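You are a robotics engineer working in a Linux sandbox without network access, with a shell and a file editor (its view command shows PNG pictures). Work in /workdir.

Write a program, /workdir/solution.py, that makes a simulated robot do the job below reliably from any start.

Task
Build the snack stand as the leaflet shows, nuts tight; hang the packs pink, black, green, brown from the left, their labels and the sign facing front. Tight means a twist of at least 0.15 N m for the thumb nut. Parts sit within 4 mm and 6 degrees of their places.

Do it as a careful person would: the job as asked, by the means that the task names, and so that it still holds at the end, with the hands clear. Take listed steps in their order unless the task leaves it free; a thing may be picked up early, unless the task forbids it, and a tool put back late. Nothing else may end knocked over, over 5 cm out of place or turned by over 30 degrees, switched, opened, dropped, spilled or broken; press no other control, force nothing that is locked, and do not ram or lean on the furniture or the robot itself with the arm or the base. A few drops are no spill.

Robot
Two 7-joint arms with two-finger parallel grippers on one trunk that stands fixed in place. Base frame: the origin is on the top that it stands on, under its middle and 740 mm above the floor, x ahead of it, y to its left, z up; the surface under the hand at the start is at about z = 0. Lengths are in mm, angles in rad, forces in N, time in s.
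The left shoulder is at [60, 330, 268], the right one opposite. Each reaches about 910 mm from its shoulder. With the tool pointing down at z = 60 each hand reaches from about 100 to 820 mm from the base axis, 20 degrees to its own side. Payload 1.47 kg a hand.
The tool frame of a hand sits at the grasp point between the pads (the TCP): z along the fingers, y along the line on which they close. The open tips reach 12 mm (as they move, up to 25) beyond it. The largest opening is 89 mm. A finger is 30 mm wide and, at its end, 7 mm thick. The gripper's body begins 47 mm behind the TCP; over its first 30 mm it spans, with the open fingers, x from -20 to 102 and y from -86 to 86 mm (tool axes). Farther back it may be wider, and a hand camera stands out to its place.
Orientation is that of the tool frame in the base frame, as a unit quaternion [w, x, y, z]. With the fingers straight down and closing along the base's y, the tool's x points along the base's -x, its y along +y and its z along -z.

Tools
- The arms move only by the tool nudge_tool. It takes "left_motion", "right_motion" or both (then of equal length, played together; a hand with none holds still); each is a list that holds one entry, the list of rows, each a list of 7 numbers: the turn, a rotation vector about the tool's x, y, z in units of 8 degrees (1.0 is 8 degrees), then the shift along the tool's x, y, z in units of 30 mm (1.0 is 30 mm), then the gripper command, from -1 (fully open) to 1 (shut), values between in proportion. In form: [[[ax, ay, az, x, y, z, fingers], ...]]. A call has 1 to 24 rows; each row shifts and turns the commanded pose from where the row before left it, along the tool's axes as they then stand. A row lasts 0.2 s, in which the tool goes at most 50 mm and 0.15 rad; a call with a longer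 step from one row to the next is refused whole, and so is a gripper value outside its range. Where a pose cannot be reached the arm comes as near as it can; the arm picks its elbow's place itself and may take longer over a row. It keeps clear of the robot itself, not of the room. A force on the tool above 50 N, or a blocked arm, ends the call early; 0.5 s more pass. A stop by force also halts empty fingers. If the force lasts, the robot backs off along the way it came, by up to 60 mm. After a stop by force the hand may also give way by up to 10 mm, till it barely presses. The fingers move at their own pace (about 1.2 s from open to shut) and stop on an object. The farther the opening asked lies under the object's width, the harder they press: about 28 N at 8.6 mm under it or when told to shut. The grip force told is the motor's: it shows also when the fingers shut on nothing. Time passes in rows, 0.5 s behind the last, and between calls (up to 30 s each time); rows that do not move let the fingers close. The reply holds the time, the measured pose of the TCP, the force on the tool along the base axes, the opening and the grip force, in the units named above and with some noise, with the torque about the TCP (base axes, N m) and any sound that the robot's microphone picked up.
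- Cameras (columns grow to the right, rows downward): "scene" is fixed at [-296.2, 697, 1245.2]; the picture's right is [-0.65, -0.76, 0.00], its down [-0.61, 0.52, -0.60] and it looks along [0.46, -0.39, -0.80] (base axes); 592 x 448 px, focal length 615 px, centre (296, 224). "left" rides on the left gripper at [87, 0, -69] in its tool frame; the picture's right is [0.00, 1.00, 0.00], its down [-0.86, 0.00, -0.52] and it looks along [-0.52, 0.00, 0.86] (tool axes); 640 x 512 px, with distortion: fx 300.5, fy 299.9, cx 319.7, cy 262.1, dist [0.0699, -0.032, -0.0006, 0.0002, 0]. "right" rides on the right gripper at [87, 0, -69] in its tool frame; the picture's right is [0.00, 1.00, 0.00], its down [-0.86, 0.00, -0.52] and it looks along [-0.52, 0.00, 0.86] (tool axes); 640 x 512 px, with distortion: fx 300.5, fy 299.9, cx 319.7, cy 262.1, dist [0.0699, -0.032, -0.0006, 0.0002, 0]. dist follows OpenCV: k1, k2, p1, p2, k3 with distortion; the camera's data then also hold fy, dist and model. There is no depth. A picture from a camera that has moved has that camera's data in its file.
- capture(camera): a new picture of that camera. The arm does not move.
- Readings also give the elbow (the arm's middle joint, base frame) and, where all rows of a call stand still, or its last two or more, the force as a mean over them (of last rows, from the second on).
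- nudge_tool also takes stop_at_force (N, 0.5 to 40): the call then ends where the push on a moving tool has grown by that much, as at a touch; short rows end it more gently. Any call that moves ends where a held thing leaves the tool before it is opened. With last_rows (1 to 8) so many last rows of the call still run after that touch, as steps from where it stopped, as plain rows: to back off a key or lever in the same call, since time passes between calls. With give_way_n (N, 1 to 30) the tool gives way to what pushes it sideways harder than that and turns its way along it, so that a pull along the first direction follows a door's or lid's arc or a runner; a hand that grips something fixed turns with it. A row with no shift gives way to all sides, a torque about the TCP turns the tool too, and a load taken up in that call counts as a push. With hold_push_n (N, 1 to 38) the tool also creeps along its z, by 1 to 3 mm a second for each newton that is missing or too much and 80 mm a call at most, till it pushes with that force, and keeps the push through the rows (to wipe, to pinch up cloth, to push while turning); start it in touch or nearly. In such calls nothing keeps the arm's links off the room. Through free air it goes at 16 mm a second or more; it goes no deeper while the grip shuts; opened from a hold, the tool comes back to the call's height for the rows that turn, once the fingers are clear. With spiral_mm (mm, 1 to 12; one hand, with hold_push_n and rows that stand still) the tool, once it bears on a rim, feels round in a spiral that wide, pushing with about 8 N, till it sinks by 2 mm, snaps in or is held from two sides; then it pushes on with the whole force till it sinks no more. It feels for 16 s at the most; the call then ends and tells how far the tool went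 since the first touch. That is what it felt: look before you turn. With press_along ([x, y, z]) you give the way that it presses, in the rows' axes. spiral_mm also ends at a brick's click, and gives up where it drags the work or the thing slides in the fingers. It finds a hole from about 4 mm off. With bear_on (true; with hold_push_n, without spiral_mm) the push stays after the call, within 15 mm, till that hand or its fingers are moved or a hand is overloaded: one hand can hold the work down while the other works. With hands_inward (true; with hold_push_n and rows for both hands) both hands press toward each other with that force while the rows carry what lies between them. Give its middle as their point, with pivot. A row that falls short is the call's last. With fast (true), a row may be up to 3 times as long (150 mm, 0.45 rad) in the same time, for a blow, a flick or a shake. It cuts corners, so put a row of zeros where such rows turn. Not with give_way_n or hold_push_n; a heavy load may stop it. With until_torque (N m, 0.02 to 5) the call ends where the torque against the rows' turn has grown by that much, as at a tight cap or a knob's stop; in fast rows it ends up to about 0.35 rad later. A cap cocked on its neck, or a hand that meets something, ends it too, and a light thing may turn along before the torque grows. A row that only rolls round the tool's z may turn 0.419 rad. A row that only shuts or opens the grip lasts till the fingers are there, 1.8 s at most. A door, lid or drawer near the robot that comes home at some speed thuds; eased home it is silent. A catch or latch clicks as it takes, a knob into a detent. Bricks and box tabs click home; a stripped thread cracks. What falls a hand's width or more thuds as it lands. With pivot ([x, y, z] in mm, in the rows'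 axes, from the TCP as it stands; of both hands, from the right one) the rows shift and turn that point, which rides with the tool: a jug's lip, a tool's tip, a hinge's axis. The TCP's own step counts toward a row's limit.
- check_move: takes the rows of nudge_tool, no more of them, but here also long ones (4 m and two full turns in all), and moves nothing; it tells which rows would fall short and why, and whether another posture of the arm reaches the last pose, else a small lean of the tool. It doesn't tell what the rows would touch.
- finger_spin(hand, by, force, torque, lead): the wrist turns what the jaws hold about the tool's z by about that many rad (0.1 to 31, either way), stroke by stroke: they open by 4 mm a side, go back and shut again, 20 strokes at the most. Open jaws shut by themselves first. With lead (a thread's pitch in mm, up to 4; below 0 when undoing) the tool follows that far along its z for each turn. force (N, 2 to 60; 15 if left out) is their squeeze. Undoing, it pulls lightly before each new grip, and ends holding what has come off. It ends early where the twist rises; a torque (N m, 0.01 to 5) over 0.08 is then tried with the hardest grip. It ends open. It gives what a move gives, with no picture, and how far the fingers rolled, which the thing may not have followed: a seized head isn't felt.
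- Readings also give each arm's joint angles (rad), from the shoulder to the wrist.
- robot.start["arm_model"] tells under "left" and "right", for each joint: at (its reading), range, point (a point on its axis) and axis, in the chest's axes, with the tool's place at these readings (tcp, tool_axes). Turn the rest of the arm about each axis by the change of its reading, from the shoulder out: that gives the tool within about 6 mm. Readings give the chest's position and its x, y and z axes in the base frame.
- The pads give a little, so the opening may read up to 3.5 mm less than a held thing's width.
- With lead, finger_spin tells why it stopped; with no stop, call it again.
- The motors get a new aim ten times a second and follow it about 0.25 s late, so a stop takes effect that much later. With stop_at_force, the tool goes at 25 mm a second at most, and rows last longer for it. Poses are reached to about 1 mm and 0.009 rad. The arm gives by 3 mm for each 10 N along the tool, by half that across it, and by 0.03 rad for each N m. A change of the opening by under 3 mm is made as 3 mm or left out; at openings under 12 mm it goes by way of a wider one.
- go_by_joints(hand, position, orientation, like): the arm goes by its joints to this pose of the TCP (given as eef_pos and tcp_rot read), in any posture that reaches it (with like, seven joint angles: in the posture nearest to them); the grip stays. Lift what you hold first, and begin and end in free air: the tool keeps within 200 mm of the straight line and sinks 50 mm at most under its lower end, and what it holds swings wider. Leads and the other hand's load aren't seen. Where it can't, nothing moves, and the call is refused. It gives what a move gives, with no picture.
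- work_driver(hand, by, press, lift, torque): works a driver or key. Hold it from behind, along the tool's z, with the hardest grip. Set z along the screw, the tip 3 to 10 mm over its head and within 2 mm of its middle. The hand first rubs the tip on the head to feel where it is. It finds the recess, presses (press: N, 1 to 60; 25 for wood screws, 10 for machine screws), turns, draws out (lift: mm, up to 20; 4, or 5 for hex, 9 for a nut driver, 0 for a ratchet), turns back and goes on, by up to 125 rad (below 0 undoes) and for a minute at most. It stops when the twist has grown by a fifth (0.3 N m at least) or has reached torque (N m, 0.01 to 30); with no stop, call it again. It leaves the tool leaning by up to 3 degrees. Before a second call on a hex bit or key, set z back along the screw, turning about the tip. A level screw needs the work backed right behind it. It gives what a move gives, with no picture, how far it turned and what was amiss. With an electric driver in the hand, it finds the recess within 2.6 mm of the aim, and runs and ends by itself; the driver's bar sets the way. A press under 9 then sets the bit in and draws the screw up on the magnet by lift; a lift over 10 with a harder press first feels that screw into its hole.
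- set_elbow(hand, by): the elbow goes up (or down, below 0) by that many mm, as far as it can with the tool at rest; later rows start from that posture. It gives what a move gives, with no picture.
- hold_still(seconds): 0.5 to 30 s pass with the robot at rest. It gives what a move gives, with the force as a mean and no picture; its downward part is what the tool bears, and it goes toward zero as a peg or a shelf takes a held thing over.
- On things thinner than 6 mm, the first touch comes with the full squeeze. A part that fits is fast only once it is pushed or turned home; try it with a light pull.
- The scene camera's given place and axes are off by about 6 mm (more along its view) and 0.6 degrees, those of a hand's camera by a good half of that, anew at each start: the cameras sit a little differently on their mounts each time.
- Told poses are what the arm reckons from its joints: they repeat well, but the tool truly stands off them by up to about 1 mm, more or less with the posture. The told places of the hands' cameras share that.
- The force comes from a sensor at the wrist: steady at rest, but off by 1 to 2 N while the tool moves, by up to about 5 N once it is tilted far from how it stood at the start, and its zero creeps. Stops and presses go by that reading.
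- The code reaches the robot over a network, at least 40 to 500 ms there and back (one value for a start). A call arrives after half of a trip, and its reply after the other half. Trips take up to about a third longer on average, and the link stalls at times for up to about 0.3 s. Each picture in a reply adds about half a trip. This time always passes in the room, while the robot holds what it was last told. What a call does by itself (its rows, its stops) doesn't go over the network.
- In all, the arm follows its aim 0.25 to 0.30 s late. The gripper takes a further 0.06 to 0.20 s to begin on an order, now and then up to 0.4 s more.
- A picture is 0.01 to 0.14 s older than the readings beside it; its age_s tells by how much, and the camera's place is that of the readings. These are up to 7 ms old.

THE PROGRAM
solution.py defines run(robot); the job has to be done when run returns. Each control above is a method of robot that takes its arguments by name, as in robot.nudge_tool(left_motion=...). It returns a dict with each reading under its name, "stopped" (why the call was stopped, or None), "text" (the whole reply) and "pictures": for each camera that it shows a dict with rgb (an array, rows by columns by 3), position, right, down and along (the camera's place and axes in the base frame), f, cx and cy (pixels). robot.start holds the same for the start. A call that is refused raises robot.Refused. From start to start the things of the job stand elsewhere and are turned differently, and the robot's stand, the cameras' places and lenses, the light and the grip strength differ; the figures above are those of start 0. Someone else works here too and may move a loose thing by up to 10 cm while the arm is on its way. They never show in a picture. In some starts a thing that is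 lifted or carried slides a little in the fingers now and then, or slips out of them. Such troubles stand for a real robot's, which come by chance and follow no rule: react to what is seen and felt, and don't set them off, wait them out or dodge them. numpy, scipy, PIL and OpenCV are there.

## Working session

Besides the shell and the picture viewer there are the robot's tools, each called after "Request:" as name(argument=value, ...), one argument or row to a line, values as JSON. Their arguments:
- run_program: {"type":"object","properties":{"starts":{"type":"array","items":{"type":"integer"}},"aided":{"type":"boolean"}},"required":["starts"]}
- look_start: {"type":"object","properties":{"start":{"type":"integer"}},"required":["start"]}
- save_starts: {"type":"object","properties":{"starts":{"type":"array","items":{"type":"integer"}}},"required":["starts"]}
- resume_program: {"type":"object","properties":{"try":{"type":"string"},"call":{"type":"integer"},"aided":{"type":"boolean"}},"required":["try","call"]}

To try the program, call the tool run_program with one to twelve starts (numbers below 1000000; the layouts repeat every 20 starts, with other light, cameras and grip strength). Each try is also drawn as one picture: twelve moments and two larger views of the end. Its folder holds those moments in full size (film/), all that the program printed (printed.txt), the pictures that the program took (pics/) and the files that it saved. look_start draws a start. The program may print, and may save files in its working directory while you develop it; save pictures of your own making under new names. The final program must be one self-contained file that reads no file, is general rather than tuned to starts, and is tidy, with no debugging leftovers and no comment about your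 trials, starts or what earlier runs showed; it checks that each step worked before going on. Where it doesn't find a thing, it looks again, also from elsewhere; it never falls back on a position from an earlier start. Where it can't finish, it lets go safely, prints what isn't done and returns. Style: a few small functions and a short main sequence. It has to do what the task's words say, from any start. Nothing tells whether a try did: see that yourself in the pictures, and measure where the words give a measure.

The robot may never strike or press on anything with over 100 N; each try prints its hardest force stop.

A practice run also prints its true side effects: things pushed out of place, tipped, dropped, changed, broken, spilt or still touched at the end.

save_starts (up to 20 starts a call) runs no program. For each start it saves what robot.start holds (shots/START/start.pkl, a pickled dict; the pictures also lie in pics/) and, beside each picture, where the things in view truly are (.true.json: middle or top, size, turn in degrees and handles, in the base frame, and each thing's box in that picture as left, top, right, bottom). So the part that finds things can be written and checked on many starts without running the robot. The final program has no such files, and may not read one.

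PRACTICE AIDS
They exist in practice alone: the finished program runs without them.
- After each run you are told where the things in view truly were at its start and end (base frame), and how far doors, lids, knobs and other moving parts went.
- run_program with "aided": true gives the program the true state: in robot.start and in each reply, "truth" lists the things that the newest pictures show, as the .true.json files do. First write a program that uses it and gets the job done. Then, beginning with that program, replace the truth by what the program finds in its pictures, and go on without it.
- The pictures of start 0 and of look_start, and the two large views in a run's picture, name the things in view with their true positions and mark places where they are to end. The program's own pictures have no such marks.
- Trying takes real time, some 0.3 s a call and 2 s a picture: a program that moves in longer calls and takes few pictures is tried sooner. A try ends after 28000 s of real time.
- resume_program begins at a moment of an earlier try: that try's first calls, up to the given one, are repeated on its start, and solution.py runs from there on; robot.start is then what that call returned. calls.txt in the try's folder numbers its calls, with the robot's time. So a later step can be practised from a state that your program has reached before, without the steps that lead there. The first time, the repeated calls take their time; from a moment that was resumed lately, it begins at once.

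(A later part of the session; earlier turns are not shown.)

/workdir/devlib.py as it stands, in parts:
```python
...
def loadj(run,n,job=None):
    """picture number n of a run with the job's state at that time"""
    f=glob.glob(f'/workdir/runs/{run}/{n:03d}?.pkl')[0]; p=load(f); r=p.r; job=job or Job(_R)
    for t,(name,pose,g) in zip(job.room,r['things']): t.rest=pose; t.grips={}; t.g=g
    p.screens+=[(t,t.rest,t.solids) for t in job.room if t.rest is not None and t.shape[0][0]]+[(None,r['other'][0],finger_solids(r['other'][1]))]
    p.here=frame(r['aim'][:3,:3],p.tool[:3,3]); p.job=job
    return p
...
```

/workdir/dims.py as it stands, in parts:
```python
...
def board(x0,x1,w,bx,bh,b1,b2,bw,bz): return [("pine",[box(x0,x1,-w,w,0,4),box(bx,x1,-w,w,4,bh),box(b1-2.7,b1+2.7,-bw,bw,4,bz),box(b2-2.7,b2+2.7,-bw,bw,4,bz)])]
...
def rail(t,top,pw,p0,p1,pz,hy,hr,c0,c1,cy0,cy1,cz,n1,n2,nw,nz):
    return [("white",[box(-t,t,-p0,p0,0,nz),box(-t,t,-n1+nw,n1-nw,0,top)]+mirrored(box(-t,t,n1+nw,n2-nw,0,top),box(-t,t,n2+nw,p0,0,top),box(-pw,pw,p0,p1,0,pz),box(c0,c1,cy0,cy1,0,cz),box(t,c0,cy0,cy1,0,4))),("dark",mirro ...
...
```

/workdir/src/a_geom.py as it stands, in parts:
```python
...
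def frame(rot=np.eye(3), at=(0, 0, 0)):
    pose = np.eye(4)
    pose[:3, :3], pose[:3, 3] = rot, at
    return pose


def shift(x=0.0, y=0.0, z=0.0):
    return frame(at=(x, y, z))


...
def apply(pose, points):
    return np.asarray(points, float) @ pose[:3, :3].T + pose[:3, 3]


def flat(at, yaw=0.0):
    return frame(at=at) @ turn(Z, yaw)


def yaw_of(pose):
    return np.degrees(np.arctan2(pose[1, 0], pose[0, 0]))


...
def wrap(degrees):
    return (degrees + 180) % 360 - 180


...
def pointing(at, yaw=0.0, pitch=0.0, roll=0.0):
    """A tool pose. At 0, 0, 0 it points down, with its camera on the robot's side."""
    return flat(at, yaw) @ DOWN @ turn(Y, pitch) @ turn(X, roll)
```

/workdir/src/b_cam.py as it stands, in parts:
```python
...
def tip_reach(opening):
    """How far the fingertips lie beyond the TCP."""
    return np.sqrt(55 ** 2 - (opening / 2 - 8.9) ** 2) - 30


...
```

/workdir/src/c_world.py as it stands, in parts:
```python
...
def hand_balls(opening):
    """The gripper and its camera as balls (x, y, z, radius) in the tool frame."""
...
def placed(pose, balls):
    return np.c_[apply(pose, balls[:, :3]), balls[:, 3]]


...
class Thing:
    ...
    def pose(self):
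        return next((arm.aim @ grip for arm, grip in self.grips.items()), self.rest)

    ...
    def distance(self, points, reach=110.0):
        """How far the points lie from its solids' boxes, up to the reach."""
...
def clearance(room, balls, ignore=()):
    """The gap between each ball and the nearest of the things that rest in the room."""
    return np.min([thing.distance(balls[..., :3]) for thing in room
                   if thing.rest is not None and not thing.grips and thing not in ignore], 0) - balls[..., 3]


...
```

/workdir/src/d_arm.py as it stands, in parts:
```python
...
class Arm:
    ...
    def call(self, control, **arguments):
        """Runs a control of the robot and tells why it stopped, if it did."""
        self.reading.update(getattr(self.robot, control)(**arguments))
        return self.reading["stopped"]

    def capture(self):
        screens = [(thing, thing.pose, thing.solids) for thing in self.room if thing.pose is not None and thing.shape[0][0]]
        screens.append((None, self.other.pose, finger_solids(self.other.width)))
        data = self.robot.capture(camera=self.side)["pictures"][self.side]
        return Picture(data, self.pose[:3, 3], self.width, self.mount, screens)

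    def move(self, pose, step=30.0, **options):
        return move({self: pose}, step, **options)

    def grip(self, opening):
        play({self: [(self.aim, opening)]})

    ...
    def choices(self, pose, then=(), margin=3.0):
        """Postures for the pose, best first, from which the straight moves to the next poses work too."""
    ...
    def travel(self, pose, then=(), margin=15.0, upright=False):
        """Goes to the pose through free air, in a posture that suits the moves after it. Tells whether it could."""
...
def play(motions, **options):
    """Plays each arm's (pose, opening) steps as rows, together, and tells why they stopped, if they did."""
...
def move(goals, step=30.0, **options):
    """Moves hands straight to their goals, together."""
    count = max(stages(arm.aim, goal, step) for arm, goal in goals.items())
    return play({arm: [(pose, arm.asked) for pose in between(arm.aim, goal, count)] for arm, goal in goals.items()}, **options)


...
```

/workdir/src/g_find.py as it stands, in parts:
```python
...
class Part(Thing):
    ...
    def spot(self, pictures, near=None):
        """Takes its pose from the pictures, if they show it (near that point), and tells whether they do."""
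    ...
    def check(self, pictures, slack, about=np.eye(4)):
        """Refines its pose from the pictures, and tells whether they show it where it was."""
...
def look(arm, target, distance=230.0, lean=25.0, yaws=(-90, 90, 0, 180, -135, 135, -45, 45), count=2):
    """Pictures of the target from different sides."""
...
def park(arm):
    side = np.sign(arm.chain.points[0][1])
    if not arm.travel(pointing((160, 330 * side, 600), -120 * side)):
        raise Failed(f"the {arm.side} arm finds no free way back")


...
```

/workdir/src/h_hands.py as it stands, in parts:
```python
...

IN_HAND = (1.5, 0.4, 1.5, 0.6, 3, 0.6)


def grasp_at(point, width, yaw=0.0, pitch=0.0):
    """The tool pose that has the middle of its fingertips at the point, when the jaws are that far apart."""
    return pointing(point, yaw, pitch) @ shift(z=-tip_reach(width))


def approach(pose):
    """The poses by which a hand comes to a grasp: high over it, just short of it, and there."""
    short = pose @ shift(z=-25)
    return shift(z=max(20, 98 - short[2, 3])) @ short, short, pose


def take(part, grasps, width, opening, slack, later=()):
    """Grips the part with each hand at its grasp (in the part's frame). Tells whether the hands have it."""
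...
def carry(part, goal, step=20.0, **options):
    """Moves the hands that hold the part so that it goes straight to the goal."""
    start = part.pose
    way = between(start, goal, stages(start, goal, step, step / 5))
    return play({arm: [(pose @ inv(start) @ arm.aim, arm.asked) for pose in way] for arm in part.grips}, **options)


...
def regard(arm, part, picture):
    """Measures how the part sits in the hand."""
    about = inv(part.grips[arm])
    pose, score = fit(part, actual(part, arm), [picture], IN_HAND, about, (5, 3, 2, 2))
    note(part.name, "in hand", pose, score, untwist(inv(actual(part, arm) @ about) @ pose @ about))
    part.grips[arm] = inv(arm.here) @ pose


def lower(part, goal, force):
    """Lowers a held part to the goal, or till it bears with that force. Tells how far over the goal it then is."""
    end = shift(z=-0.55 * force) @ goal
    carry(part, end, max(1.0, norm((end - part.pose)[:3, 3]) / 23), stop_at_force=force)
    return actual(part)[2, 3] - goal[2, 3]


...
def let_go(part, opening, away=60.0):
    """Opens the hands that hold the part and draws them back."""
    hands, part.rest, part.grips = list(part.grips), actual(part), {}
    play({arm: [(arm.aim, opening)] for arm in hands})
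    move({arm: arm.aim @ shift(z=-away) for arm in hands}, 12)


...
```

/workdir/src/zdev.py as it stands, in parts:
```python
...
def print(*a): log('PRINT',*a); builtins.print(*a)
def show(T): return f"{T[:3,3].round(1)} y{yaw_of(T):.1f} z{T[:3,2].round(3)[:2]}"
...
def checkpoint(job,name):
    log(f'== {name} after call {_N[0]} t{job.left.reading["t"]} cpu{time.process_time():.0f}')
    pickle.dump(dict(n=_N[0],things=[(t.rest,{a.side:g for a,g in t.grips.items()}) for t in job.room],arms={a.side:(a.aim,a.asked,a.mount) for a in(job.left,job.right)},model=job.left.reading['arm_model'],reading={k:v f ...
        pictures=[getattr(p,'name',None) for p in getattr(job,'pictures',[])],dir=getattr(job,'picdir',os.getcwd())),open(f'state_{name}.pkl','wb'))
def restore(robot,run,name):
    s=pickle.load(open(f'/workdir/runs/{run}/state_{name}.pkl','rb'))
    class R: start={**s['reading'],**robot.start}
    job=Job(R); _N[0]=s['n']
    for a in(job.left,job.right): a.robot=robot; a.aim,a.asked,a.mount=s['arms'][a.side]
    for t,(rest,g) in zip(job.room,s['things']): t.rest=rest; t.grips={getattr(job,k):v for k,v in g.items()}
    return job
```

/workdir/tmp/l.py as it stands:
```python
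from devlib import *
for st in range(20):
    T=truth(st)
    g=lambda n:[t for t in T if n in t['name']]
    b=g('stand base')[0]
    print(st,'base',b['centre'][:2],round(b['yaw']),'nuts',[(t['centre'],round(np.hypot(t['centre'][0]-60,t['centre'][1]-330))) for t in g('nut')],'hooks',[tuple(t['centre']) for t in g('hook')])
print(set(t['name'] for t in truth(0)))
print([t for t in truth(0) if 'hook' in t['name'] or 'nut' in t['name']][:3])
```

View /workdir/runs/020_start112/film.png

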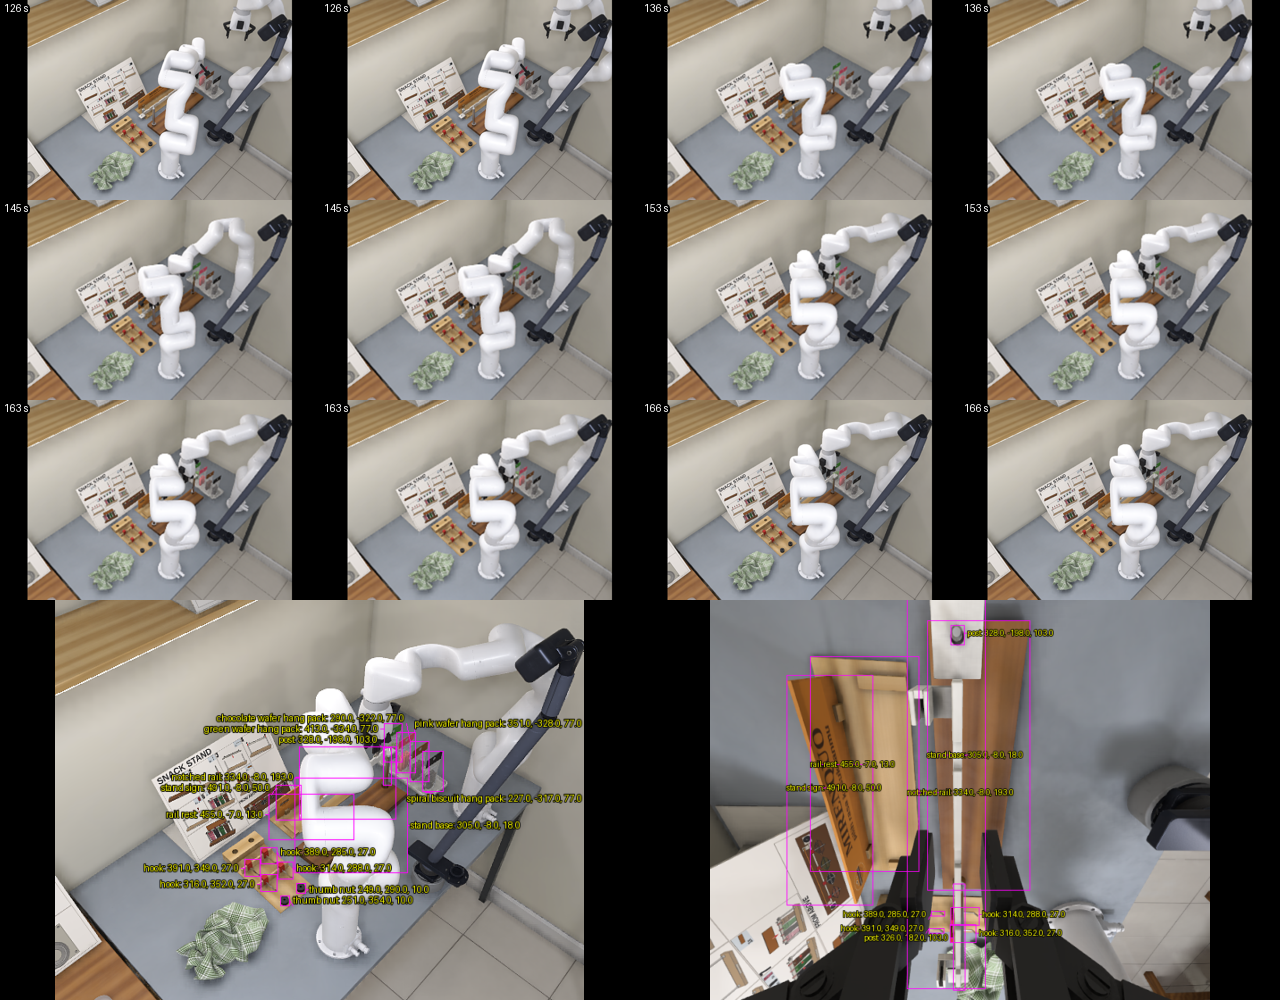

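```bash
cd /workdir && cat > py <<'E'
#!/bin/bash
cd /workdir; PYTHONPATH=/workdir:$PYTHONPATH exec python "$@"
E
chmod +x py; ./py tmp/l.py | sed 's/\.0//g'
```

```text
0 base [226, -6] -98 nuts [([157, 397, 6], 118), ([230, 251, 6], 187)] hooks [(255, 378, 27), (340, 254, 30), (324, 371, 20), (379, 285, 20)]
1 base [234, -68] -88 nuts [([192, 308, 10], 134), ([196, 244, 10], 161)] hooks [(256, 312, 27), (260, 248, 27), (366, 368, 30), (394, 174, 16)]
2 base [281, -133] -88 nuts [([294, 180, 10], 278), ([235, 143, 10], 256)] hooks [(415, 250, 16), (300, 143, 26), (375, 142, 26), (502, 127, 16)]
3 base [285, -51] -88 nuts [([240, 301, 10], 182), ([247, 238, 10], 208)] hooks [(202, 369, 9), (312, 245, 27), (378, 318, 26), (386, 255, 26)]
4 base [281, -69] -97 nuts [([239, 318, 10], 179), ([248, 222, 10], 217)] hooks [(394, 334, 24), (355, 175, 9), (257, 275, 20), (384, 247, 26)]
5 base [228, 23] -88 nuts [([185, 357, 10], 128), ([185, 293, 10], 130)] hooks [(256, 380, 9), (250, 293, 27), (325, 408, 30), (325, 293, 26)]
6 base [226, -29] -83 nuts [([251, 261, 8], 203), ([194, 301, 10], 137)] hooks [(271, 365, 27), (259, 302, 27), (345, 351, 26), (333, 288, 26)]
7 base [242, -12] -94 nuts [([182, 389, 10], 136), ([179, 249, 8], 144)] hooks [(250, 357, 27), (312, 264, 20), (325, 357, 26), (432, 245, 16)]
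8 base [243, -131] -92 nuts [([178, 236, 10], 151), ([187, 157, 10], 215)] hooks [(296, 249, 20), (251, 162, 27), (363, 275, 20), (326, 168, 26)]
9 base [244, -26] -91 nuts [([190, 392, 8], 144), ([226, 253, 8], 183)] hooks [(281, 358, 20), (273, 291, 27), (402, 316, 13), (348, 283, 26)]
10 base [223, 11] -94 nuts [([170, 328, 10], 110), ([187, 285, 10], 135)] hooks [(250, 351, 27), (251, 287, 27), (325, 353, 26), (326, 289, 26)]
11 base [221, -70] -91 nuts [([184, 283, 10], 133)] hooks [(251, 263, 20), (284, 185, 16), (323, 293, 26), (397, 363, 30)]
12 base [305, -8] -90 nuts [([252, 354, 10], 193), ([249, 290, 10], 193)] hooks [(316, 352, 27), (314, 288, 27), (391, 349, 26), (389, 285, 26)]
13 base [239, 5] -93 nuts [([159, 365, 9], 105), ([188, 273, 10], 140)] hooks [(250, 357, 27), (346, 240, 9), (346, 390, 20), (325, 293, 26)]
14 base [249, -86] 93 nuts [([185, 307, 10], 127), ([185, 243, 10], 152)] hooks [(240, 336, 20), (268, 202, 16), (312, 367, 9), (325, 243, 26)]
15 base [249, -17] -91 nuts [([198, 397, 9], 153), ([220, 282, 10], 167)] hooks [(249, 357, 27), (355, 251, 16), (425, 415, 9), (318, 351, 20)]
16 base [299, -104] -91 nuts [([217, 228, 8], 187), ([246, 169, 10], 246)] hooks [(290, 240, 20), (311, 169, 27), (386, 234, 26), (386, 170, 26)]
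17 base [274, -76] -93 nuts [([209, 293, 8], 154), ([237, 240, 10], 199)] hooks [(407, 215, 23), (301, 239, 27), (377, 302, 26), (484, 341, 16)]
18 base [234, -127] -85 nuts [([374, 290, 8], 317), ([188, 191, 10], 189)] hooks [(205, 251, 20), (253, 188, 27), (330, 249, 26), (328, 185, 26)]
19 base [271, 58] -91 nuts [([223, 419, 10], 186), ([238, 324, 10], 178)] hooks [(291, 391, 20), (303, 324, 27), (410, 415, 20), (378, 324, 26)]
{'post', 'spiral biscuit hang pack', 'notched rail', 'rail rest', 'hook', 'stand sign', 'stand base', 'green wafer hang pack', 'thumb nut', 'chocolate wafer hang pack', 'pink wafer hang pack'}
[{'name': 'hook', 'centre': [255, 378, 27], 'size': [17, 60, 31], 'yaw': -93, 'tilt': 0, 'foot_top_z': [11, 42]}, {'name': 'hook', 'centre': [340, 254, 30], 'size': [17, 60, 31], 'yaw': -175, 'tilt': 90, 'foot_top_z': [0, 60]}, {'name': 'hook', 'centre': [324, 371, 20], 'size': [17, 60, 31], 'yaw': -159, 'tilt': 0, 'foot_top_z': [4, 35]}]
```

```bash
cd /workdir
python - <<'E'
import re
p='/workdir/src/h_hands.py'; s=open(p).read()
s=s.replace('''def approach(pose):''','''def pinches(point, width, yaws, pitches, depths, cost=0.0):
    """Ways to pinch a point of a part: the cost, the width between the jaws and the tool's pose."""
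    return [(cost + abs(pitch) / 12 + abs(aside) / 6 + (max(depths) - depth) / 2, width,
             pointing(point, yaw, pitch) @ shift(aside, 0, depth - tip_reach(width)))
            for yaw, pitch, aside, depth in itertools.product(yaws, pitches, (0, -8, 8), depths)]


def cramped(room, part, tools, widths):
    """For each tool pose at a part, a cost for the open hand's lack of room there; infinite where it doesn't fit."""
    others = [thing for thing in room if thing is not part and thing.name != "clutter"]
    hands = np.array([hand_balls(width + SPARE) for width in set(widths)])[[list(set(widths)).index(w) for w in widths]]
    costs = np.where((tools[:, 2, 2] < -0.55) & (np.abs(tools[:, 2, 1]) < 0.6), 0.0, np.inf)
    for back, least in ((-0.5, 1.0), (5, 2.0), (12, 2.0), (25, 2.0)):
        left = np.isfinite(costs)
        centres = np.einsum("nij,nkj->nki", tools[left, :3, :3], hands[left, :, :3] - back * Z) + tools[left, None, :3, 3]
        gaps = clearance(others, np.dstack([centres, hands[left, :, 3]])).min(1)
        costs[left] += np.where(gaps > least, 0.3 * np.maximum(0, 5 - gaps) * (back > 0), np.inf)
    return costs


def approach(pose):''')
s=s.replace("IN_HAND = (1.5, 0.4, 1.5, 0.6, 3, 0.6)\n","IN_HAND = (1.5, 0.4, 1.5, 0.6, 3, 0.6)\nSPARE = 10.0\n")
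open(p,'w').write(s)
E
cat > exp.py <<'E'
def run(robot):
    job=restore(robot,'020_start112','rail')
    arm=job.left
    park(job.right)
    job.rail.rest=flat((job.posts[0].rest[:3,3]+job.posts[1].rest[:3,3])/2*(1,1,0)+178*Z,yaw_of(job.rail.rest))
    nut=job.nuts[0]
    pics=look(arm,(249,290,10))
    nut.spot(pics,np.array((249,290,0)))
    G=pinches((0,0,6),25.6,range(0,360,20),(0,12,-12,24,-24,36,-36),(4.3,3,2))
    costs,widths,poses=map(np.array,zip(*G))
    t=time.process_time()
    costs=costs+cramped(job.room,nut,nut.rest@poses,widths)
    log('cramped',time.process_time()-t,np.isfinite(costs).sum())
    for n,k in enumerate(np.argsort(costs)):
        h,*r=approach(nut.rest@poses[k])
        if len(arm.choices(h,r)): break
    log('plan',time.process_time()-t,n,costs[k],show(poses[k]))
    ok=take(nut,{arm:poses[k]},25.6,36,(2,2,0.5,3,3,0.1))
    log(ok)
    carry(nut,shift(z=80)@nut.pose,10)
    checkpoint(job,'nutup')
    stud=apply(job.posts[0].rest,(0,0,193))
    for yaw in range(0,360,10):
        goal=flat(stud,yaw); T=goal@inv(nut.grips[arm])
        if abs(wrap(yaw_of(T@DOWN)-yaw_of(job.rail.rest)+90))<=5: break
    log(arm.travel(shift(z=45)@T,[shift(z=-13)@T],upright=True))
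    p=arm.capture()
    carry(nut,shift(z=14)@goal)
    p=arm.capture()
    regard(arm,nut,p)
    job.posts[0].check([p],(1.5,1.5,0.2,0.7,0.7,0.1),shift(z=15))
    checkpoint(job,'nutover')
E
echo
```

```text
(no output)
```

Request:
resume_program(
  try="020_start112",
  call=101,
  aided=true,
)

```text
start 112: the program ran to its end; ended at 194 s after 16 calls; force stops 0; side effects: show nut1 is still touched; picture: runs/021_start112/film.png
truly, at the start (base frame, mm): stand base middle [305.0, -8.0, 18.0], turned -90.0 degrees; post middle [479.0, 346.0, 101.0], turned -92.0 degrees; post middle [476.0, 282.0, 101.0], turned -92.0 degrees; notched rail middle [433.0, -6.0, 29.0], turned -92.0 degrees; stand sign middle [491.0, -8.0, 50.0], turned -92.0 degrees; hook middle [316.0, 352.0, 27.0], turned -92.0 degrees; pink wafer hang pack middle [351.0, -328.0, 77.0], turned -95.0 degrees; hook middle [314.0, 288.0, 27.0], turned -92.0 degrees; spiral biscuit hang pack middle [227.0, -317.0, 77.0], turned -95.0 degrees; hook middle [391.0, 349.0, 26.0], turned -92.0 degrees; green wafer hang pack middle [413.0, -334.0, 77.0], turned -95.0 degrees; hook middle [389.0, 285.0, 26.0], turned -92.0 degrees; chocolate wafer hang pack middle [290.0, -322.0, 77.0], turned -95.0 degrees; thumb nut middle [251.0, 354.0, 10.0], turned -92.0 degrees; thumb nut middle [249.0, 290.0, 10.0], turned -92.0 degrees; rail rest middle [455.0, -7.0, 13.0], turned -92.0 degrees
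truly, at the end (base frame, mm): stand base middle [305.0, -8.0, 18.0], turned -90.0 degrees; post middle [326.0, 182.0, 103.0], turned -90.0 degrees; post middle [328.0, -198.0, 103.0], turned -90.0 degrees; notched rail middle [334.0, -8.0, 193.0], turned -90.0 degrees; stand sign middle [491.0, -8.0, 50.0], turned -92.0 degrees; hook middle [316.0, 352.0, 27.0], turned -92.0 degrees; pink wafer hang pack middle [351.0, -328.0, 77.0], turned -95.0 degrees; hook middle [314.0, 288.0, 27.0], turned -92.0 degrees; spiral biscuit hang pack middle [227.0, -317.0, 77.0], turned -95.0 degrees; hook middle [391.0, 349.0, 27.0], turned -92.0 degrees; green wafer hang pack middle [413.0, -334.0, 77.0], turned -95.0 degrees; hook middle [389.0, 285.0, 27.0], turned -92.0 degrees; chocolate wafer hang pack middle [290.0, -322.0, 77.0], turned -95.0 degrees; thumb nut middle [251.0, 354.0, 10.0], turned -92.0 degrees; thumb nut middle [327.0, 183.0, 220.0], turned 178.0 degrees; parts board middle [365.0, 318.0, 15.0], turned -92.0 degrees
```

```bash
cd /workdir && ./lg 021_start112; ls runs/021_start112; tail -3 runs/021_start112/calls.txt; cat v.py | head -20
```

```text
 #102 r go_by t168.1 p[159.8 -330.7 599.7] y119.7 z[0.006 0.003] w23.9/0 F[-0.3 0.1 0.5] [0.4 -0.7 -0.1 1.3 -0.1 2.5 1.4] 
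 #103 l go_by t170.0 p[248.8 290.9 163.] y-90.0 z[0. -0.155] w23.9/0 F[-0.3 0. -0.1] [0. -1.1 -0. 3. 0.2 1.2 1.5] 
 #104 picture 104l
 #105 l go_by t174.1 p[248.8 289.3 163.5] y90.2 z[-0. 0.158] w23.9/0 F[-0.2 0. 0.] [0.3 -1. 0. 3. -0.1 1.2 -1.2] 
 #106 picture 106l
 * thumb nut spot 1 [249.1 290.6 3.6] y-0.0 z[0.016 0.] 0.88
cramped 0.409490033 0
plan 0.48864560200000007 3 inf [8. 0. 26.6] y180.0 z[0. 0.]
 #107 l nudge1 t176.0 p[248.8 289.4 163.5] y89.8 z[0. 0.158] w36.0/0 F[-0.2 0. 0.2] M[-0.01 -0.01 -0.02] 
 #108 l go_by t178.3 p[258.3 290.5 97.8] y-0.2 z[-0.018 -0.002] w36.0/0 F[0.5 0. -0.5] [1.2 -1.6 -1.1 3. -1.1 1.7 -2.1] 
 #109 picture 109l
 * thumb nut check [249. 290.3 3.6] y-0.0 z[0.006 0.003] 0.82 [-0.084 -0.282 0.003 -0.124 -0.578 -0.]
 #110 l nudge9 t180.9 p[257.8 290.8 55.] y-0.2 z[-0.006 -0.002] w36.0/0 F[-0.5 -0.3 0.1] M[0.05 -0.07 0.] saf6 
 #111 l nudge9 t183.3 p[257.5 290.4 29.3] y-0.2 z[-0.006 -0.002] w36.0/0 F[-0.3 -0.2 -0.1] M[0.03 -0.03 -0.01] saf6 
 #112 l nudge1 t184.7 p[257.5 290.5 29.4] y-0.2 z[-0.006 -0.002] w26.0/26 F[-0.4 0. -0.1] M[0.05 -0.06 0.] 
True
 #113 l nudge8 t186.9 p[256.9 290.6 109.8] y-0.2 z[-0.006 -0.002] w26.0/26 F[-0.3 -0.1 -0.5] M[0.03 -0.03 0.] 
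== nutup after call 113 t186.9 cpu2
 #114 l go_by t192.5 p[327.1 174. 270.9] y-90.0 z[0.003 0.] w26.0/26 F[-0.7 -0.3 -0.3] [0.5 -0.6 0. 2.4 -0. 1.3 2.1] 
True
 #115 picture 115l
 #116 l nudge2 t193.6 p[327.5 174.5 240.2] y-90.0 z[0.004 -0.001] w26.0/26 F[-0.2 -0.6 0.1] M[0.09 -0.04 -0.02] 
 #117 picture 117l
 * thumb nut in hand [327.6 182.2 213.9] y-90.0 z[-0.001 0.019] 0.77 [0.161 0.072 -0.408 -0.052 -1.089 0.01]
 * post check [326.6 182.2 6.1] y0.4 z[0.001 -0.] 0.61 [-0.484 -0.207 0. 0.089 0.052 0.]
== nutover after call 117 t193.6 cpu2
104l.pkl
104l.png
106l.pkl
106l.png
109l.pkl
109l.png
115l.pkl
115l.png
117l.pkl
117l.png
calls.txt
film
film.png
log.txt
pics
printed.txt
solution.py
state_nutover.pkl
state_nutup.pkl
115 192.6 s capture
116 193.6 s nudge_tool
117 193.6 s capture
import sys
from PIL import Image
# usage: v.py out scale cols file[:x0,y0,x1,y1] ...   (hand pictures are turned upright unless name ends with !)
out,sc,cols=sys.argv[1],float(sys.argv[2]),int(sys.argv[3])
ims=[]
for a in sys.argv[4:]:
    rot=not a.endswith('!'); a=a.rstrip('!')
    f,*c=a.split(':'); im=Image.open(f).convert('RGB')
    if rot: im=im.rotate(180)
    if c: im=im.crop(tuple(map(int,c[0].split(','))))
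    ims.append(im.resize((int(im.width*sc),int(im.height*sc)),Image.LANCZOS))
w=max(i.width for i in ims);h=max(i.height for i in ims)
W=Image.new('RGB',(w*min(cols,len(ims)),h*((len(ims)+cols-1)//cols)))
for k,i in enumerate(ims): W.paste(i,((k%cols)*w,(k//cols)*h))
W.save(out)
```

```bash
cd /workdir && cat > tmp/t.py <<'E'
from devlib import *
from devlib import _R
p=loadj('021_start112',109); job=p.job; nut=job.nuts[0]
print(show(job.board.rest))
G=pinches((0,0,6),25.6,range(0,360,20),(0,12,-12,24,-24,36,-36),(4.3,3,2))
costs,widths,poses=map(np.array,zip(*G))
b=placed(nut.rest@poses[2],hand_balls(35.6))
for t in job.room:
    if t.rest is not None: print(t.name,(t.distance(b[:,:3])-b[:,3]).min())
E
./py tmp/t.py; R=runs/021_start112; python v.py tmp/a.png 1 2 $R/104l.png $R/109l.png $R/115l.png $R/117l.png
```

```text
[476.6 314.1   1.4] yaw -2.1 z[0.01 0.01]
walls 7.983711367105435
side wall 64.0
clutter -50.01628863289457
base 52.739260383555646
parts board 1.1283122682923716
rail 63.937709224570014
sign 64.0
leaflet 64.0
post 64.0
post 64.0
thumb nut 4.999999999999954
pink pack 64.0
black pack 64.0
green pack 64.0
brown pack 64.0
```

View /workdir/tmp/a.png

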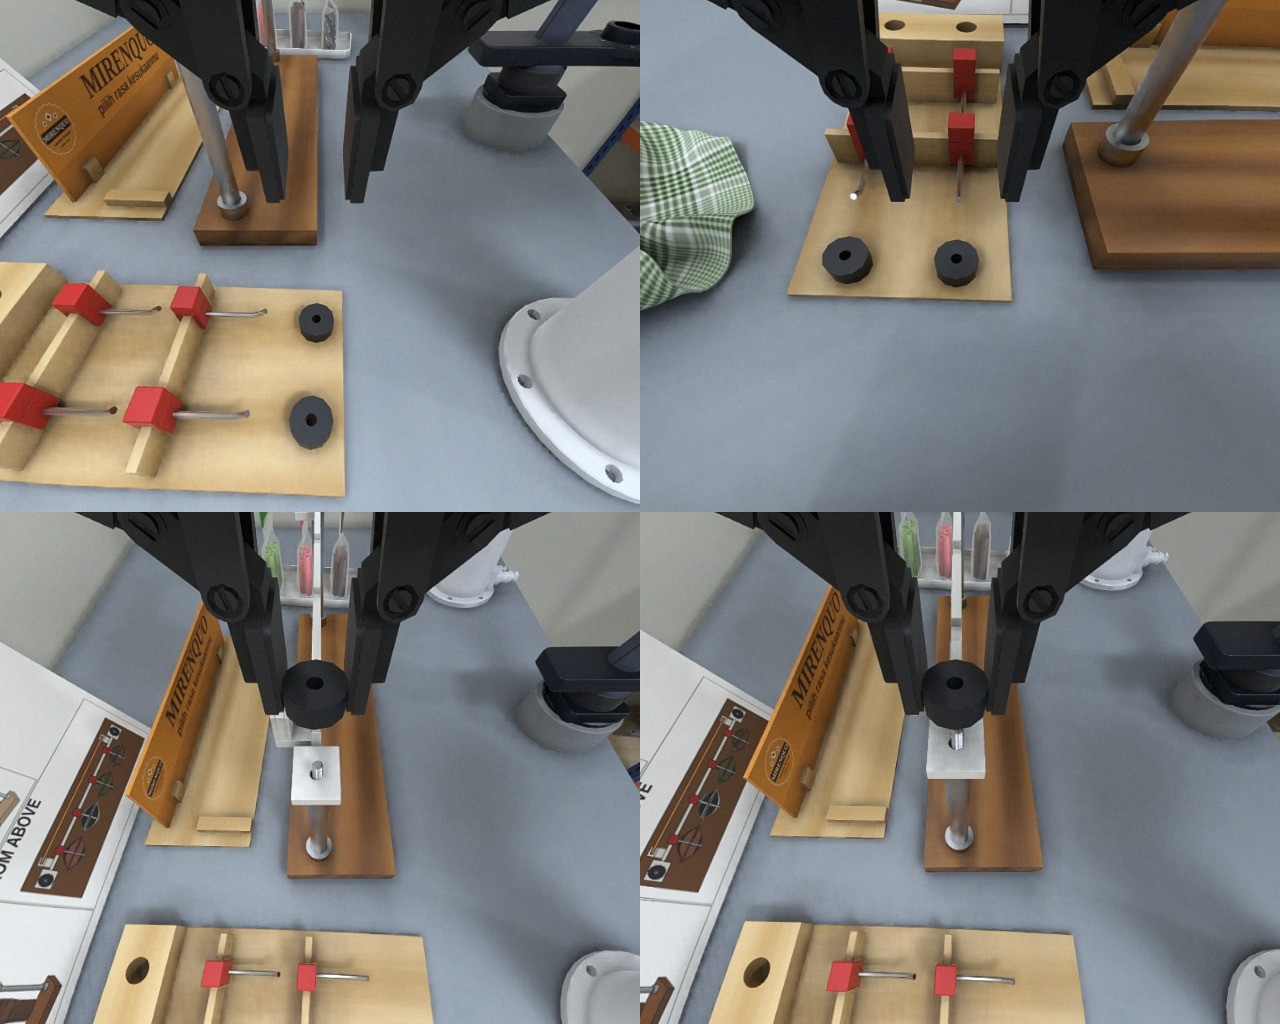

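```bash
cd /workdir && sed -i 's/^LEVEL = .*/LEVEL = (15, 15, 0.03, 0.01, 0.01, 5)/' src/g_find.py && cat > exp.py <<'E'
def tz(name):
    return [(t['centre'],t['yaw'],t.get('tilt')) for t in (_TRUTH[-1][1] or []) if name in t['name']]
def run(robot):
    job=restore(robot,'021_start112','nutover')
    job.board.rest=flat(job.board.rest[:3,3]*(1,1,0),yaw_of(job.board.rest))
    arm=job.left; nut=job.nuts[0]
    stud=apply(job.posts[0].rest,(0,0,193))
    goal=frame(nut.pose[:3,:3],stud)
    carry(nut,shift(z=3)@goal)
    log('left',lower(nut,shift(z=-8)@goal,3))
    log('left',lower(nut,shift(z=-8)@goal,5))
    p=arm.capture(); log([(t['centre'],t['yaw'],t.get('tilt')) for t in p.truth if 'nut' in t['name']])
    carry(nut,shift(z=1.5)@nut.pose)
    let_go(nut,36,40)
    p=arm.capture(); log([(t['centre'],t['yaw'],t.get('tilt')) for t in p.truth if 'nut' in t['name']])
    checkpoint(job,'nuton')
    pics=look(arm,stud,170,60,(0,-90))
    log(nut.check(pics,(2,2,4,5,5,0.1)))
E
echo
```

```text
(no output)
```

Request:
resume_program(
  try="021_start112",
  call=117,
  aided=true,
)

```text
start 112: the program ran to its end; ended at 213 s after 13 calls; force stops 0; side effects: none; picture: runs/022_start112/film.png
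truly, at the start (base frame, mm): stand base middle [305.0, -8.0, 18.0], turned -90.0 degrees; post middle [479.0, 346.0, 101.0], turned -92.0 degrees; post middle [476.0, 282.0, 101.0], turned -92.0 degrees; notched rail middle [433.0, -6.0, 29.0], turned -92.0 degrees; stand sign middle [491.0, -8.0, 50.0], turned -92.0 degrees; hook middle [316.0, 352.0, 27.0], turned -92.0 degrees; pink wafer hang pack middle [351.0, -328.0, 77.0], turned -95.0 degrees; hook middle [314.0, 288.0, 27.0], turned -92.0 degrees; spiral biscuit hang pack middle [227.0, -317.0, 77.0], turned -95.0 degrees; hook middle [391.0, 349.0, 26.0], turned -92.0 degrees; green wafer hang pack middle [413.0, -334.0, 77.0], turned -95.0 degrees; hook middle [389.0, 285.0, 26.0], turned -92.0 degrees; chocolate wafer hang pack middle [290.0, -322.0, 77.0], turned -95.0 degrees; thumb nut middle [251.0, 354.0, 10.0], turned -92.0 degrees; thumb nut middle [249.0, 290.0, 10.0], turned -92.0 degrees; rail rest middle [455.0, -7.0, 13.0], turned -92.0 degrees
truly, at the end (base frame, mm): stand base middle [305.0, -8.0, 18.0], turned -90.0 degrees; post middle [327.0, 182.0, 103.0], turned -90.0 degrees; post middle [328.0, -198.0, 103.0], turned -90.0 degrees; notched rail middle [334.0, -8.0, 193.0], turned -90.0 degrees; stand sign middle [491.0, -8.0, 50.0], turned -92.0 degrees; hook middle [316.0, 352.0, 27.0], turned -92.0 degrees; pink wafer hang pack middle [351.0, -328.0, 77.0], turned -95.0 degrees; hook middle [314.0, 288.0, 27.0], turned -92.0 degrees; spiral biscuit hang pack middle [227.0, -317.0, 77.0], turned -95.0 degrees; hook middle [391.0, 349.0, 27.0], turned -92.0 degrees; green wafer hang pack middle [413.0, -334.0, 77.0], turned -95.0 degrees; hook middle [389.0, 285.0, 27.0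], turned -92.0 degrees; chocolate wafer hang pack middle [290.0, -322.0, 77.0], turned -95.0 degrees; thumb nut middle [251.0, 354.0, 10.0], turned -92.0 degrees; thumb nut middle [327.0, 182.0, 198.0], turned 178.0 degrees; parts board middle [365.0, 318.0, 15.0], turned -92.0 degrees
```

```bash
cd /workdir && ./lg 022_start112; R=runs/022_start112; python v.py tmp/a.png 2 2 $(ls $R/*l.png | sed 's/$/:160,100,480,400/')
```

```text
 #118 l nudge1 t194.5 p[326.6 174.5 227.9] y-90.0 z[0.001 -0.001] w26.0/26 F[-0.4 -0.1 0.] M[0.01 -0.06 -0.01] 
 #119 l nudge13 t197.9 p[326.4 174.3 217.5] y-90.0 z[0.001 0.001] w26.0/26 F[-0.8 -0.2 0.3] M[0.08 -0.01 0.] saf3 stopped in row 13 (left hand): F
left 0.06964552644143396
 #120 l nudge3 t199.1 p[326.8 174. 217.4] y-90.0 z[0. 0.] w26.0/26 F[-1.2 0.1 3.7] M[0.12 0.07 0.] saf5 
left -0.0303544735586172
 #121 picture 121l
[([251.0, 354.0, 10.0], -92.0, 0), ([327.0, 182.0, 198.0], 178.0, 0)]
 #122 l nudge1 t200.1 p[326.8 174. 217.4] y-90.0 z[0. 0.] w26.0/26 F[-1. 0.1 2.1] M[0.09 0.03 0.] 
 #123 l nudge1 t201.2 p[326.8 173.9 216.2] y-90.0 z[0. 0.] w36.0/0 F[-0.4 -0.1 -0.1] M[0.02 -0.05 -0.01] 
 #124 l nudge4 t202.6 p[326.2 174.4 256.2] y-90.0 z[0.003 0.] w36.0/0 F[0.1 -0.3 -0.3] M[0.04 0.02 -0.01] 
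 #125 picture 125l
[([251.0, 354.0, 10.0], -92.0, 0), ([327.0, 182.0, 198.0], 178.0, 0)]
== nuton after call 125 t202.6 cpu1
 #126 l go_by t208.1 p[290.4 182.5 294.6] y0.3 z[0.693 -0.003] w36.0/0 F[-0.1 -0.1 0.9] [1.1 -1.3 -0. 2.9 -0.8 1.2 -1.8] 
 #127 picture 127l
 #128 l go_by t210.9 p[258.9 236.6 238.3] y135.9 z[0.022 -0.015] w36.0/0 F[0. -0.2 -0.3] [0.4 -1. -0. 2.7 0. 1.3 -0.3] 
 #129 l go_by t213.3 p[327.1 219.5 294.5] y-89.8 z[0.001 -0.695] w36.0/0 F[-0.6 -0.2 -1.1] [-0.2 -0.7 0. 2.6 0.8 1.5 1.2] 
 #130 picture 130l
 * thumb nut check [326.7 182.5 192.] y-90.0 z[-0.003 0.015] 0.87 [-0.811 -0.173 0.893 0.125 0.226 -0.001]
True
```

View /workdir/tmp/a.png

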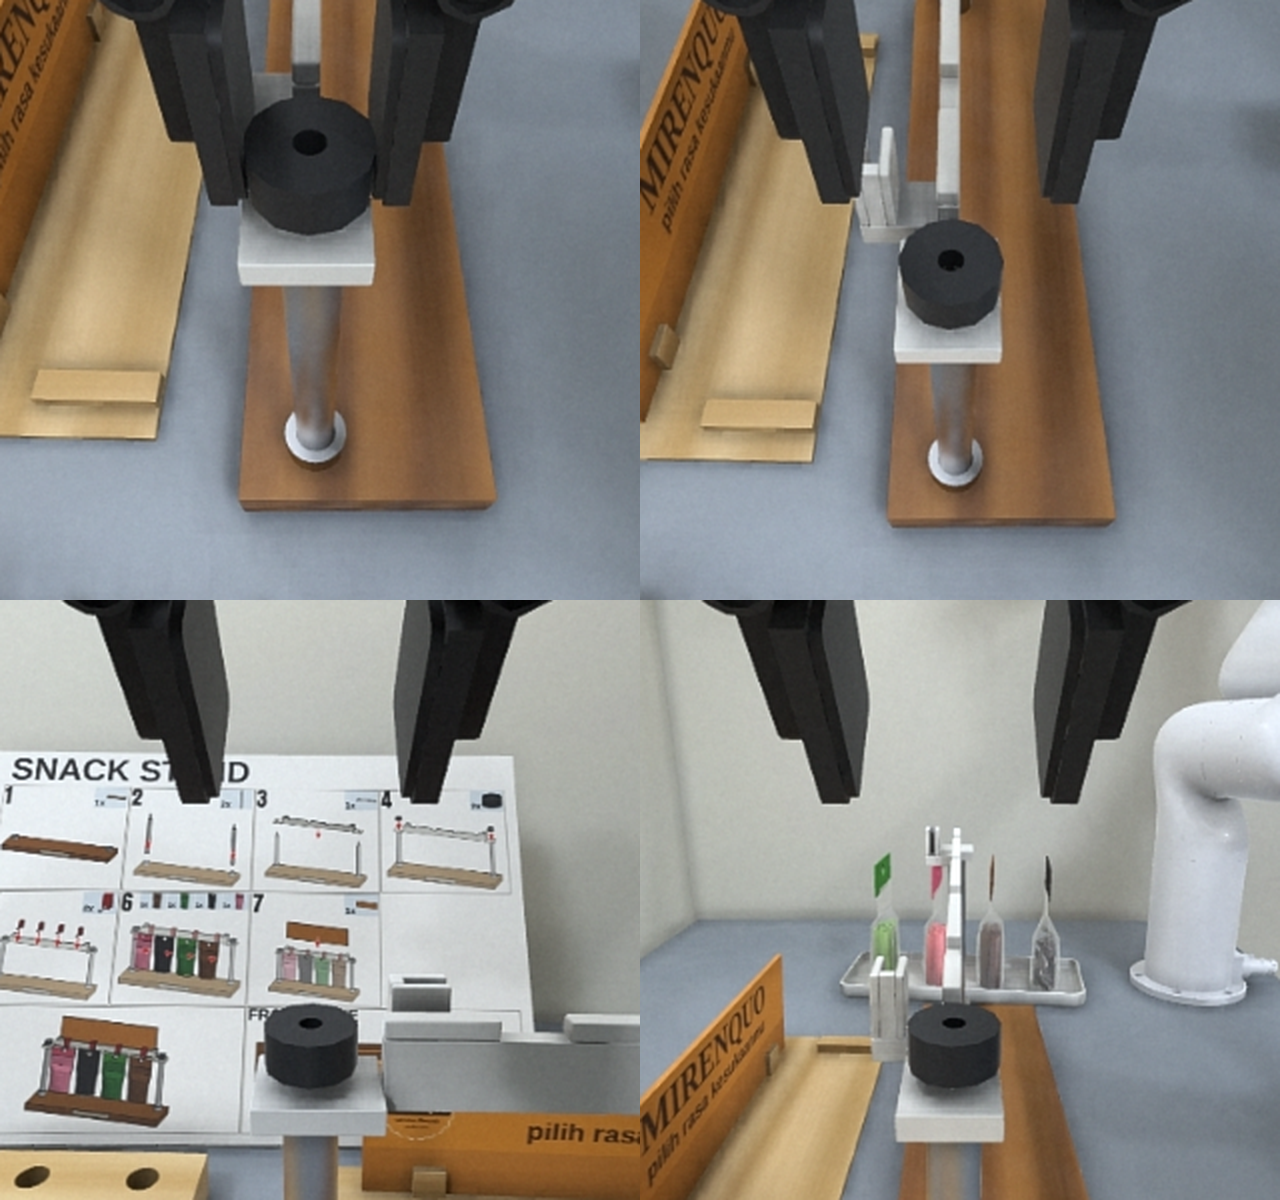

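```bash
cd /workdir
cat > exp.py <<'E'
def tn(arm):
    p=arm.capture(); log('TRUE',[(t['centre'],t['yaw'],t.get('tilt'),t.get('foot_top_z')) for t in p.truth if 'nut' in t['name'] and t['centre'][2]>100]); return p
def run(robot):
    job=restore(robot,'022_start112','nuton')
    job.board.rest=flat(job.board.rest[:3,3]*(1,1,0),yaw_of(job.board.rest))
    arm=job.left; nut=job.nuts[0]
    axis=np.array([326.7,182.4,188.5])
    def at(a,off=0): return grasp_at(axis,26,-90+a)@shift(x=off)
    arm.move(shift(z=25)@at(22))
    arm.move(at(22),3,stop_at_force=5)
    tn(arm)
    arm.call('finger_spin',hand='left',by=0.75,lead=1.0,torque=0.25); log(arm.reading['text'][:200]); arm.aim=arm.pose
    tn(arm)
    arm.grip(34)
    arm.move(at(22))
    for k in range(4):
        steps=[]
        for s in range(4):
            steps+=[(at(22),0),(at(0),0),(at(-22),0),(at(-22),33),(at(0),33),(at(22),33)]
        log(play({arm:steps},until_torque=0.25))
        p=tn(arm); nut.check([p],(0.5,0.5,4,1,1,0.1))
    checkpoint(job,'spun')
E
echo
```

```text
(no output)
```

Request:
resume_program(
  try="022_start112",
  call=125,
  aided=true,
)

```text
start 112: the program ran to its end; ended at 256 s after 15 calls; force stops 0; side effects: none; picture: runs/023_start112/film.png
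truly, at the start (base frame, mm): stand base middle [305.0, -8.0, 18.0], turned -90.0 degrees; post middle [479.0, 346.0, 101.0], turned -92.0 degrees; post middle [476.0, 282.0, 101.0], turned -92.0 degrees; notched rail middle [433.0, -6.0, 29.0], turned -92.0 degrees; stand sign middle [491.0, -8.0, 50.0], turned -92.0 degrees; hook middle [316.0, 352.0, 27.0], turned -92.0 degrees; pink wafer hang pack middle [351.0, -328.0, 77.0], turned -95.0 degrees; hook middle [314.0, 288.0, 27.0], turned -92.0 degrees; spiral biscuit hang pack middle [227.0, -317.0, 77.0], turned -95.0 degrees; hook middle [391.0, 349.0, 26.0], turned -92.0 degrees; green wafer hang pack middle [413.0, -334.0, 77.0], turned -95.0 degrees; hook middle [389.0, 285.0, 26.0], turned -92.0 degrees; chocolate wafer hang pack middle [290.0, -322.0, 77.0], turned -95.0 degrees; thumb nut middle [251.0, 354.0, 10.0], turned -92.0 degrees; thumb nut middle [249.0, 290.0, 10.0], turned -92.0 degrees; rail rest middle [455.0, -7.0, 13.0], turned -92.0 degrees
truly, at the end (base frame, mm): stand base middle [305.0, -8.0, 18.0], turned -90.0 degrees; post middle [327.0, 182.0, 103.0], turned -46.0 degrees; post middle [328.0, -198.0, 103.0], turned -90.0 degrees; notched rail middle [333.0, -8.0, 193.0], turned -90.0 degrees; stand sign middle [491.0, -8.0, 50.0], turned -92.0 degrees; hook middle [316.0, 352.0, 27.0], turned -92.0 degrees; pink wafer hang pack middle [351.0, -328.0, 77.0], turned -95.0 degrees; hook middle [314.0, 288.0, 27.0], turned -92.0 degrees; spiral biscuit hang pack middle [227.0, -317.0, 77.0], turned -95.0 degrees; hook middle [391.0, 349.0, 27.0], turned -92.0 degrees; green wafer hang pack middle [413.0, -334.0, 77.0], turned -95.0 degrees; hook middle [389.0, 285.0, 27.0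], turned -92.0 degrees; chocolate wafer hang pack middle [290.0, -322.0, 77.0], turned -95.0 degrees; thumb nut middle [251.0, 354.0, 10.0], turned -92.0 degrees; thumb nut middle [327.0, 182.0, 198.0], turned -168.0 degrees; parts board middle [365.0, 318.0, 15.0], turned -92.0 degrees
```

```bash
cd /workdir && W=420 ./lg 023_start112
```

```text
 #126 l nudge4 t204.1 p[327.1 182.5 238.6] y-68.1 z[-0.002 0.001] w36.0/0 F[-0.7 -0.3 -0.4] M[0.05 -0.09 -0.01] 
 #127 l nudge9 t206.4 p[326.7 182.3 212.7] y-68.1 z[-0.002 0.001] w36.0/0 F[-0.5 -0.1 -0.1] M[0.02 -0.06 -0.01] saf5 
 #128 picture 128l
TRUE [([327.0, 182.0, 198.0], 178.0, 0, [192.0, 204.0])]
 #129 l finge t213.2 p[326.6 183. 213.] y-111.1 z[-0.001 0.002] w38.4/0 F[0. -0.3 -0.4] M[0.06 0. 0.] {'by': 0.75, 'lead': 1.0, 'torque': 0.25} fingers rolled: 0.75 | strokes: 1
t: 213.2
left_eef_pos: [326.6, 183.0, 213.0]
left_tcp_rot: [-0.001, 0.825, 0.566, 0.0]
left_ft_force: [0.0, -0.3, -0.4]
left_mean force: [-0.05, -0.29, -0.41]
left_wrist_torque: [0.06, 0.0, 0.0]
left_
 #130 picture 130l
TRUE [([326.0, 183.0, 198.0], 135.0, 0, [192.0, 204.0])]
 #131 l nudge1 t214.3 p[326.6 183. 212.9] y-111.1 z[-0.001 0.002] w33.6/0 F[-0.2 -0.2 -0.4] M[0.05 -0.02 0.] 
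 #132 l nudge7 t216.3 p[327.1 181.7 212.8] y-67.6 z[0. 0.] w33.6/0 F[-0.2 -0.2 -0.4] M[0.03 -0.01 -0.01] 
 #133 l nudge24 t225.7 p[327.4 181.6 212.6] y-67.7 z[-0.001 -0.002] w33.6/0 F[-0.3 -0.1 -0.3] M[0.02 -0.03 -0.01] {'until_torque': 0.25} 
None
 #134 picture 134l
TRUE [([327.0, 183.0, 198.0], -25.0, 0, [192.0, 204.0])]
 * thumb nut check [327.5 182.1 191.2] y-90.0 z[0.004 0.019] 0.83 [-0.484 0.563 0.074 -0.283 0.02 -0.]
 #135 l nudge24 t236.0 p[326.9 181.9 213.] y-67.7 z[-0.003 -0.001] w32.3/0 F[-0.3 0.3 -0.2] M[-0.03 -0.02 -0.01] {'until_torque': 0.25} 
None
 #136 picture 136l
TRUE [([327.0, 182.0, 198.0], 164.0, 0, [192.0, 204.0])]
 * thumb nut check [326.6 181.8 191.4] y-90.0 z[-0.001 0.011] 0.82 [0.359 -0.811 0.25 0.304 0.43 -0.]
 #137 l nudge24 t245.5 p[327.2 181.5 212.8] y-67.7 z[0.003 0.001] w33.2/0 F[-0.1 -0.4 -0.2] M[0.05 -0.01 -0.02] {'until_torque': 0.25} 
None
 #138 picture 138l
TRUE [([327.0, 182.0, 198.0], -2.0, 0, [192.0, 204.0])]
 * thumb nut check [326.9 182. 191.5] y-90.0 z[0.003 0.01] 0.84 [-0.169 0.295 0.089 -0.227 0.039 -0.001]
 #139 l nudge24 t255.5 p[327.1 181.8 212.9] y-68.0 z[-0.001 -0.002] w32.8/0 F[0. -0.1 -0.5] M[0.01 0.01 -0.01] {'until_torque': 0.25} 
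None
 #140 picture 140l
TRUE [([327.0, 182.0, 198.0], -168.0, 0, [192.0, 204.0])]
 * thumb nut check [327.2 182.1 191.4] y-90.0 z[0.003 0.011] 0.83 [-0.182 0.277 -0.157 -0.04 -0.042 -0.]
== spun after call 140 t255.5 cpu1
```

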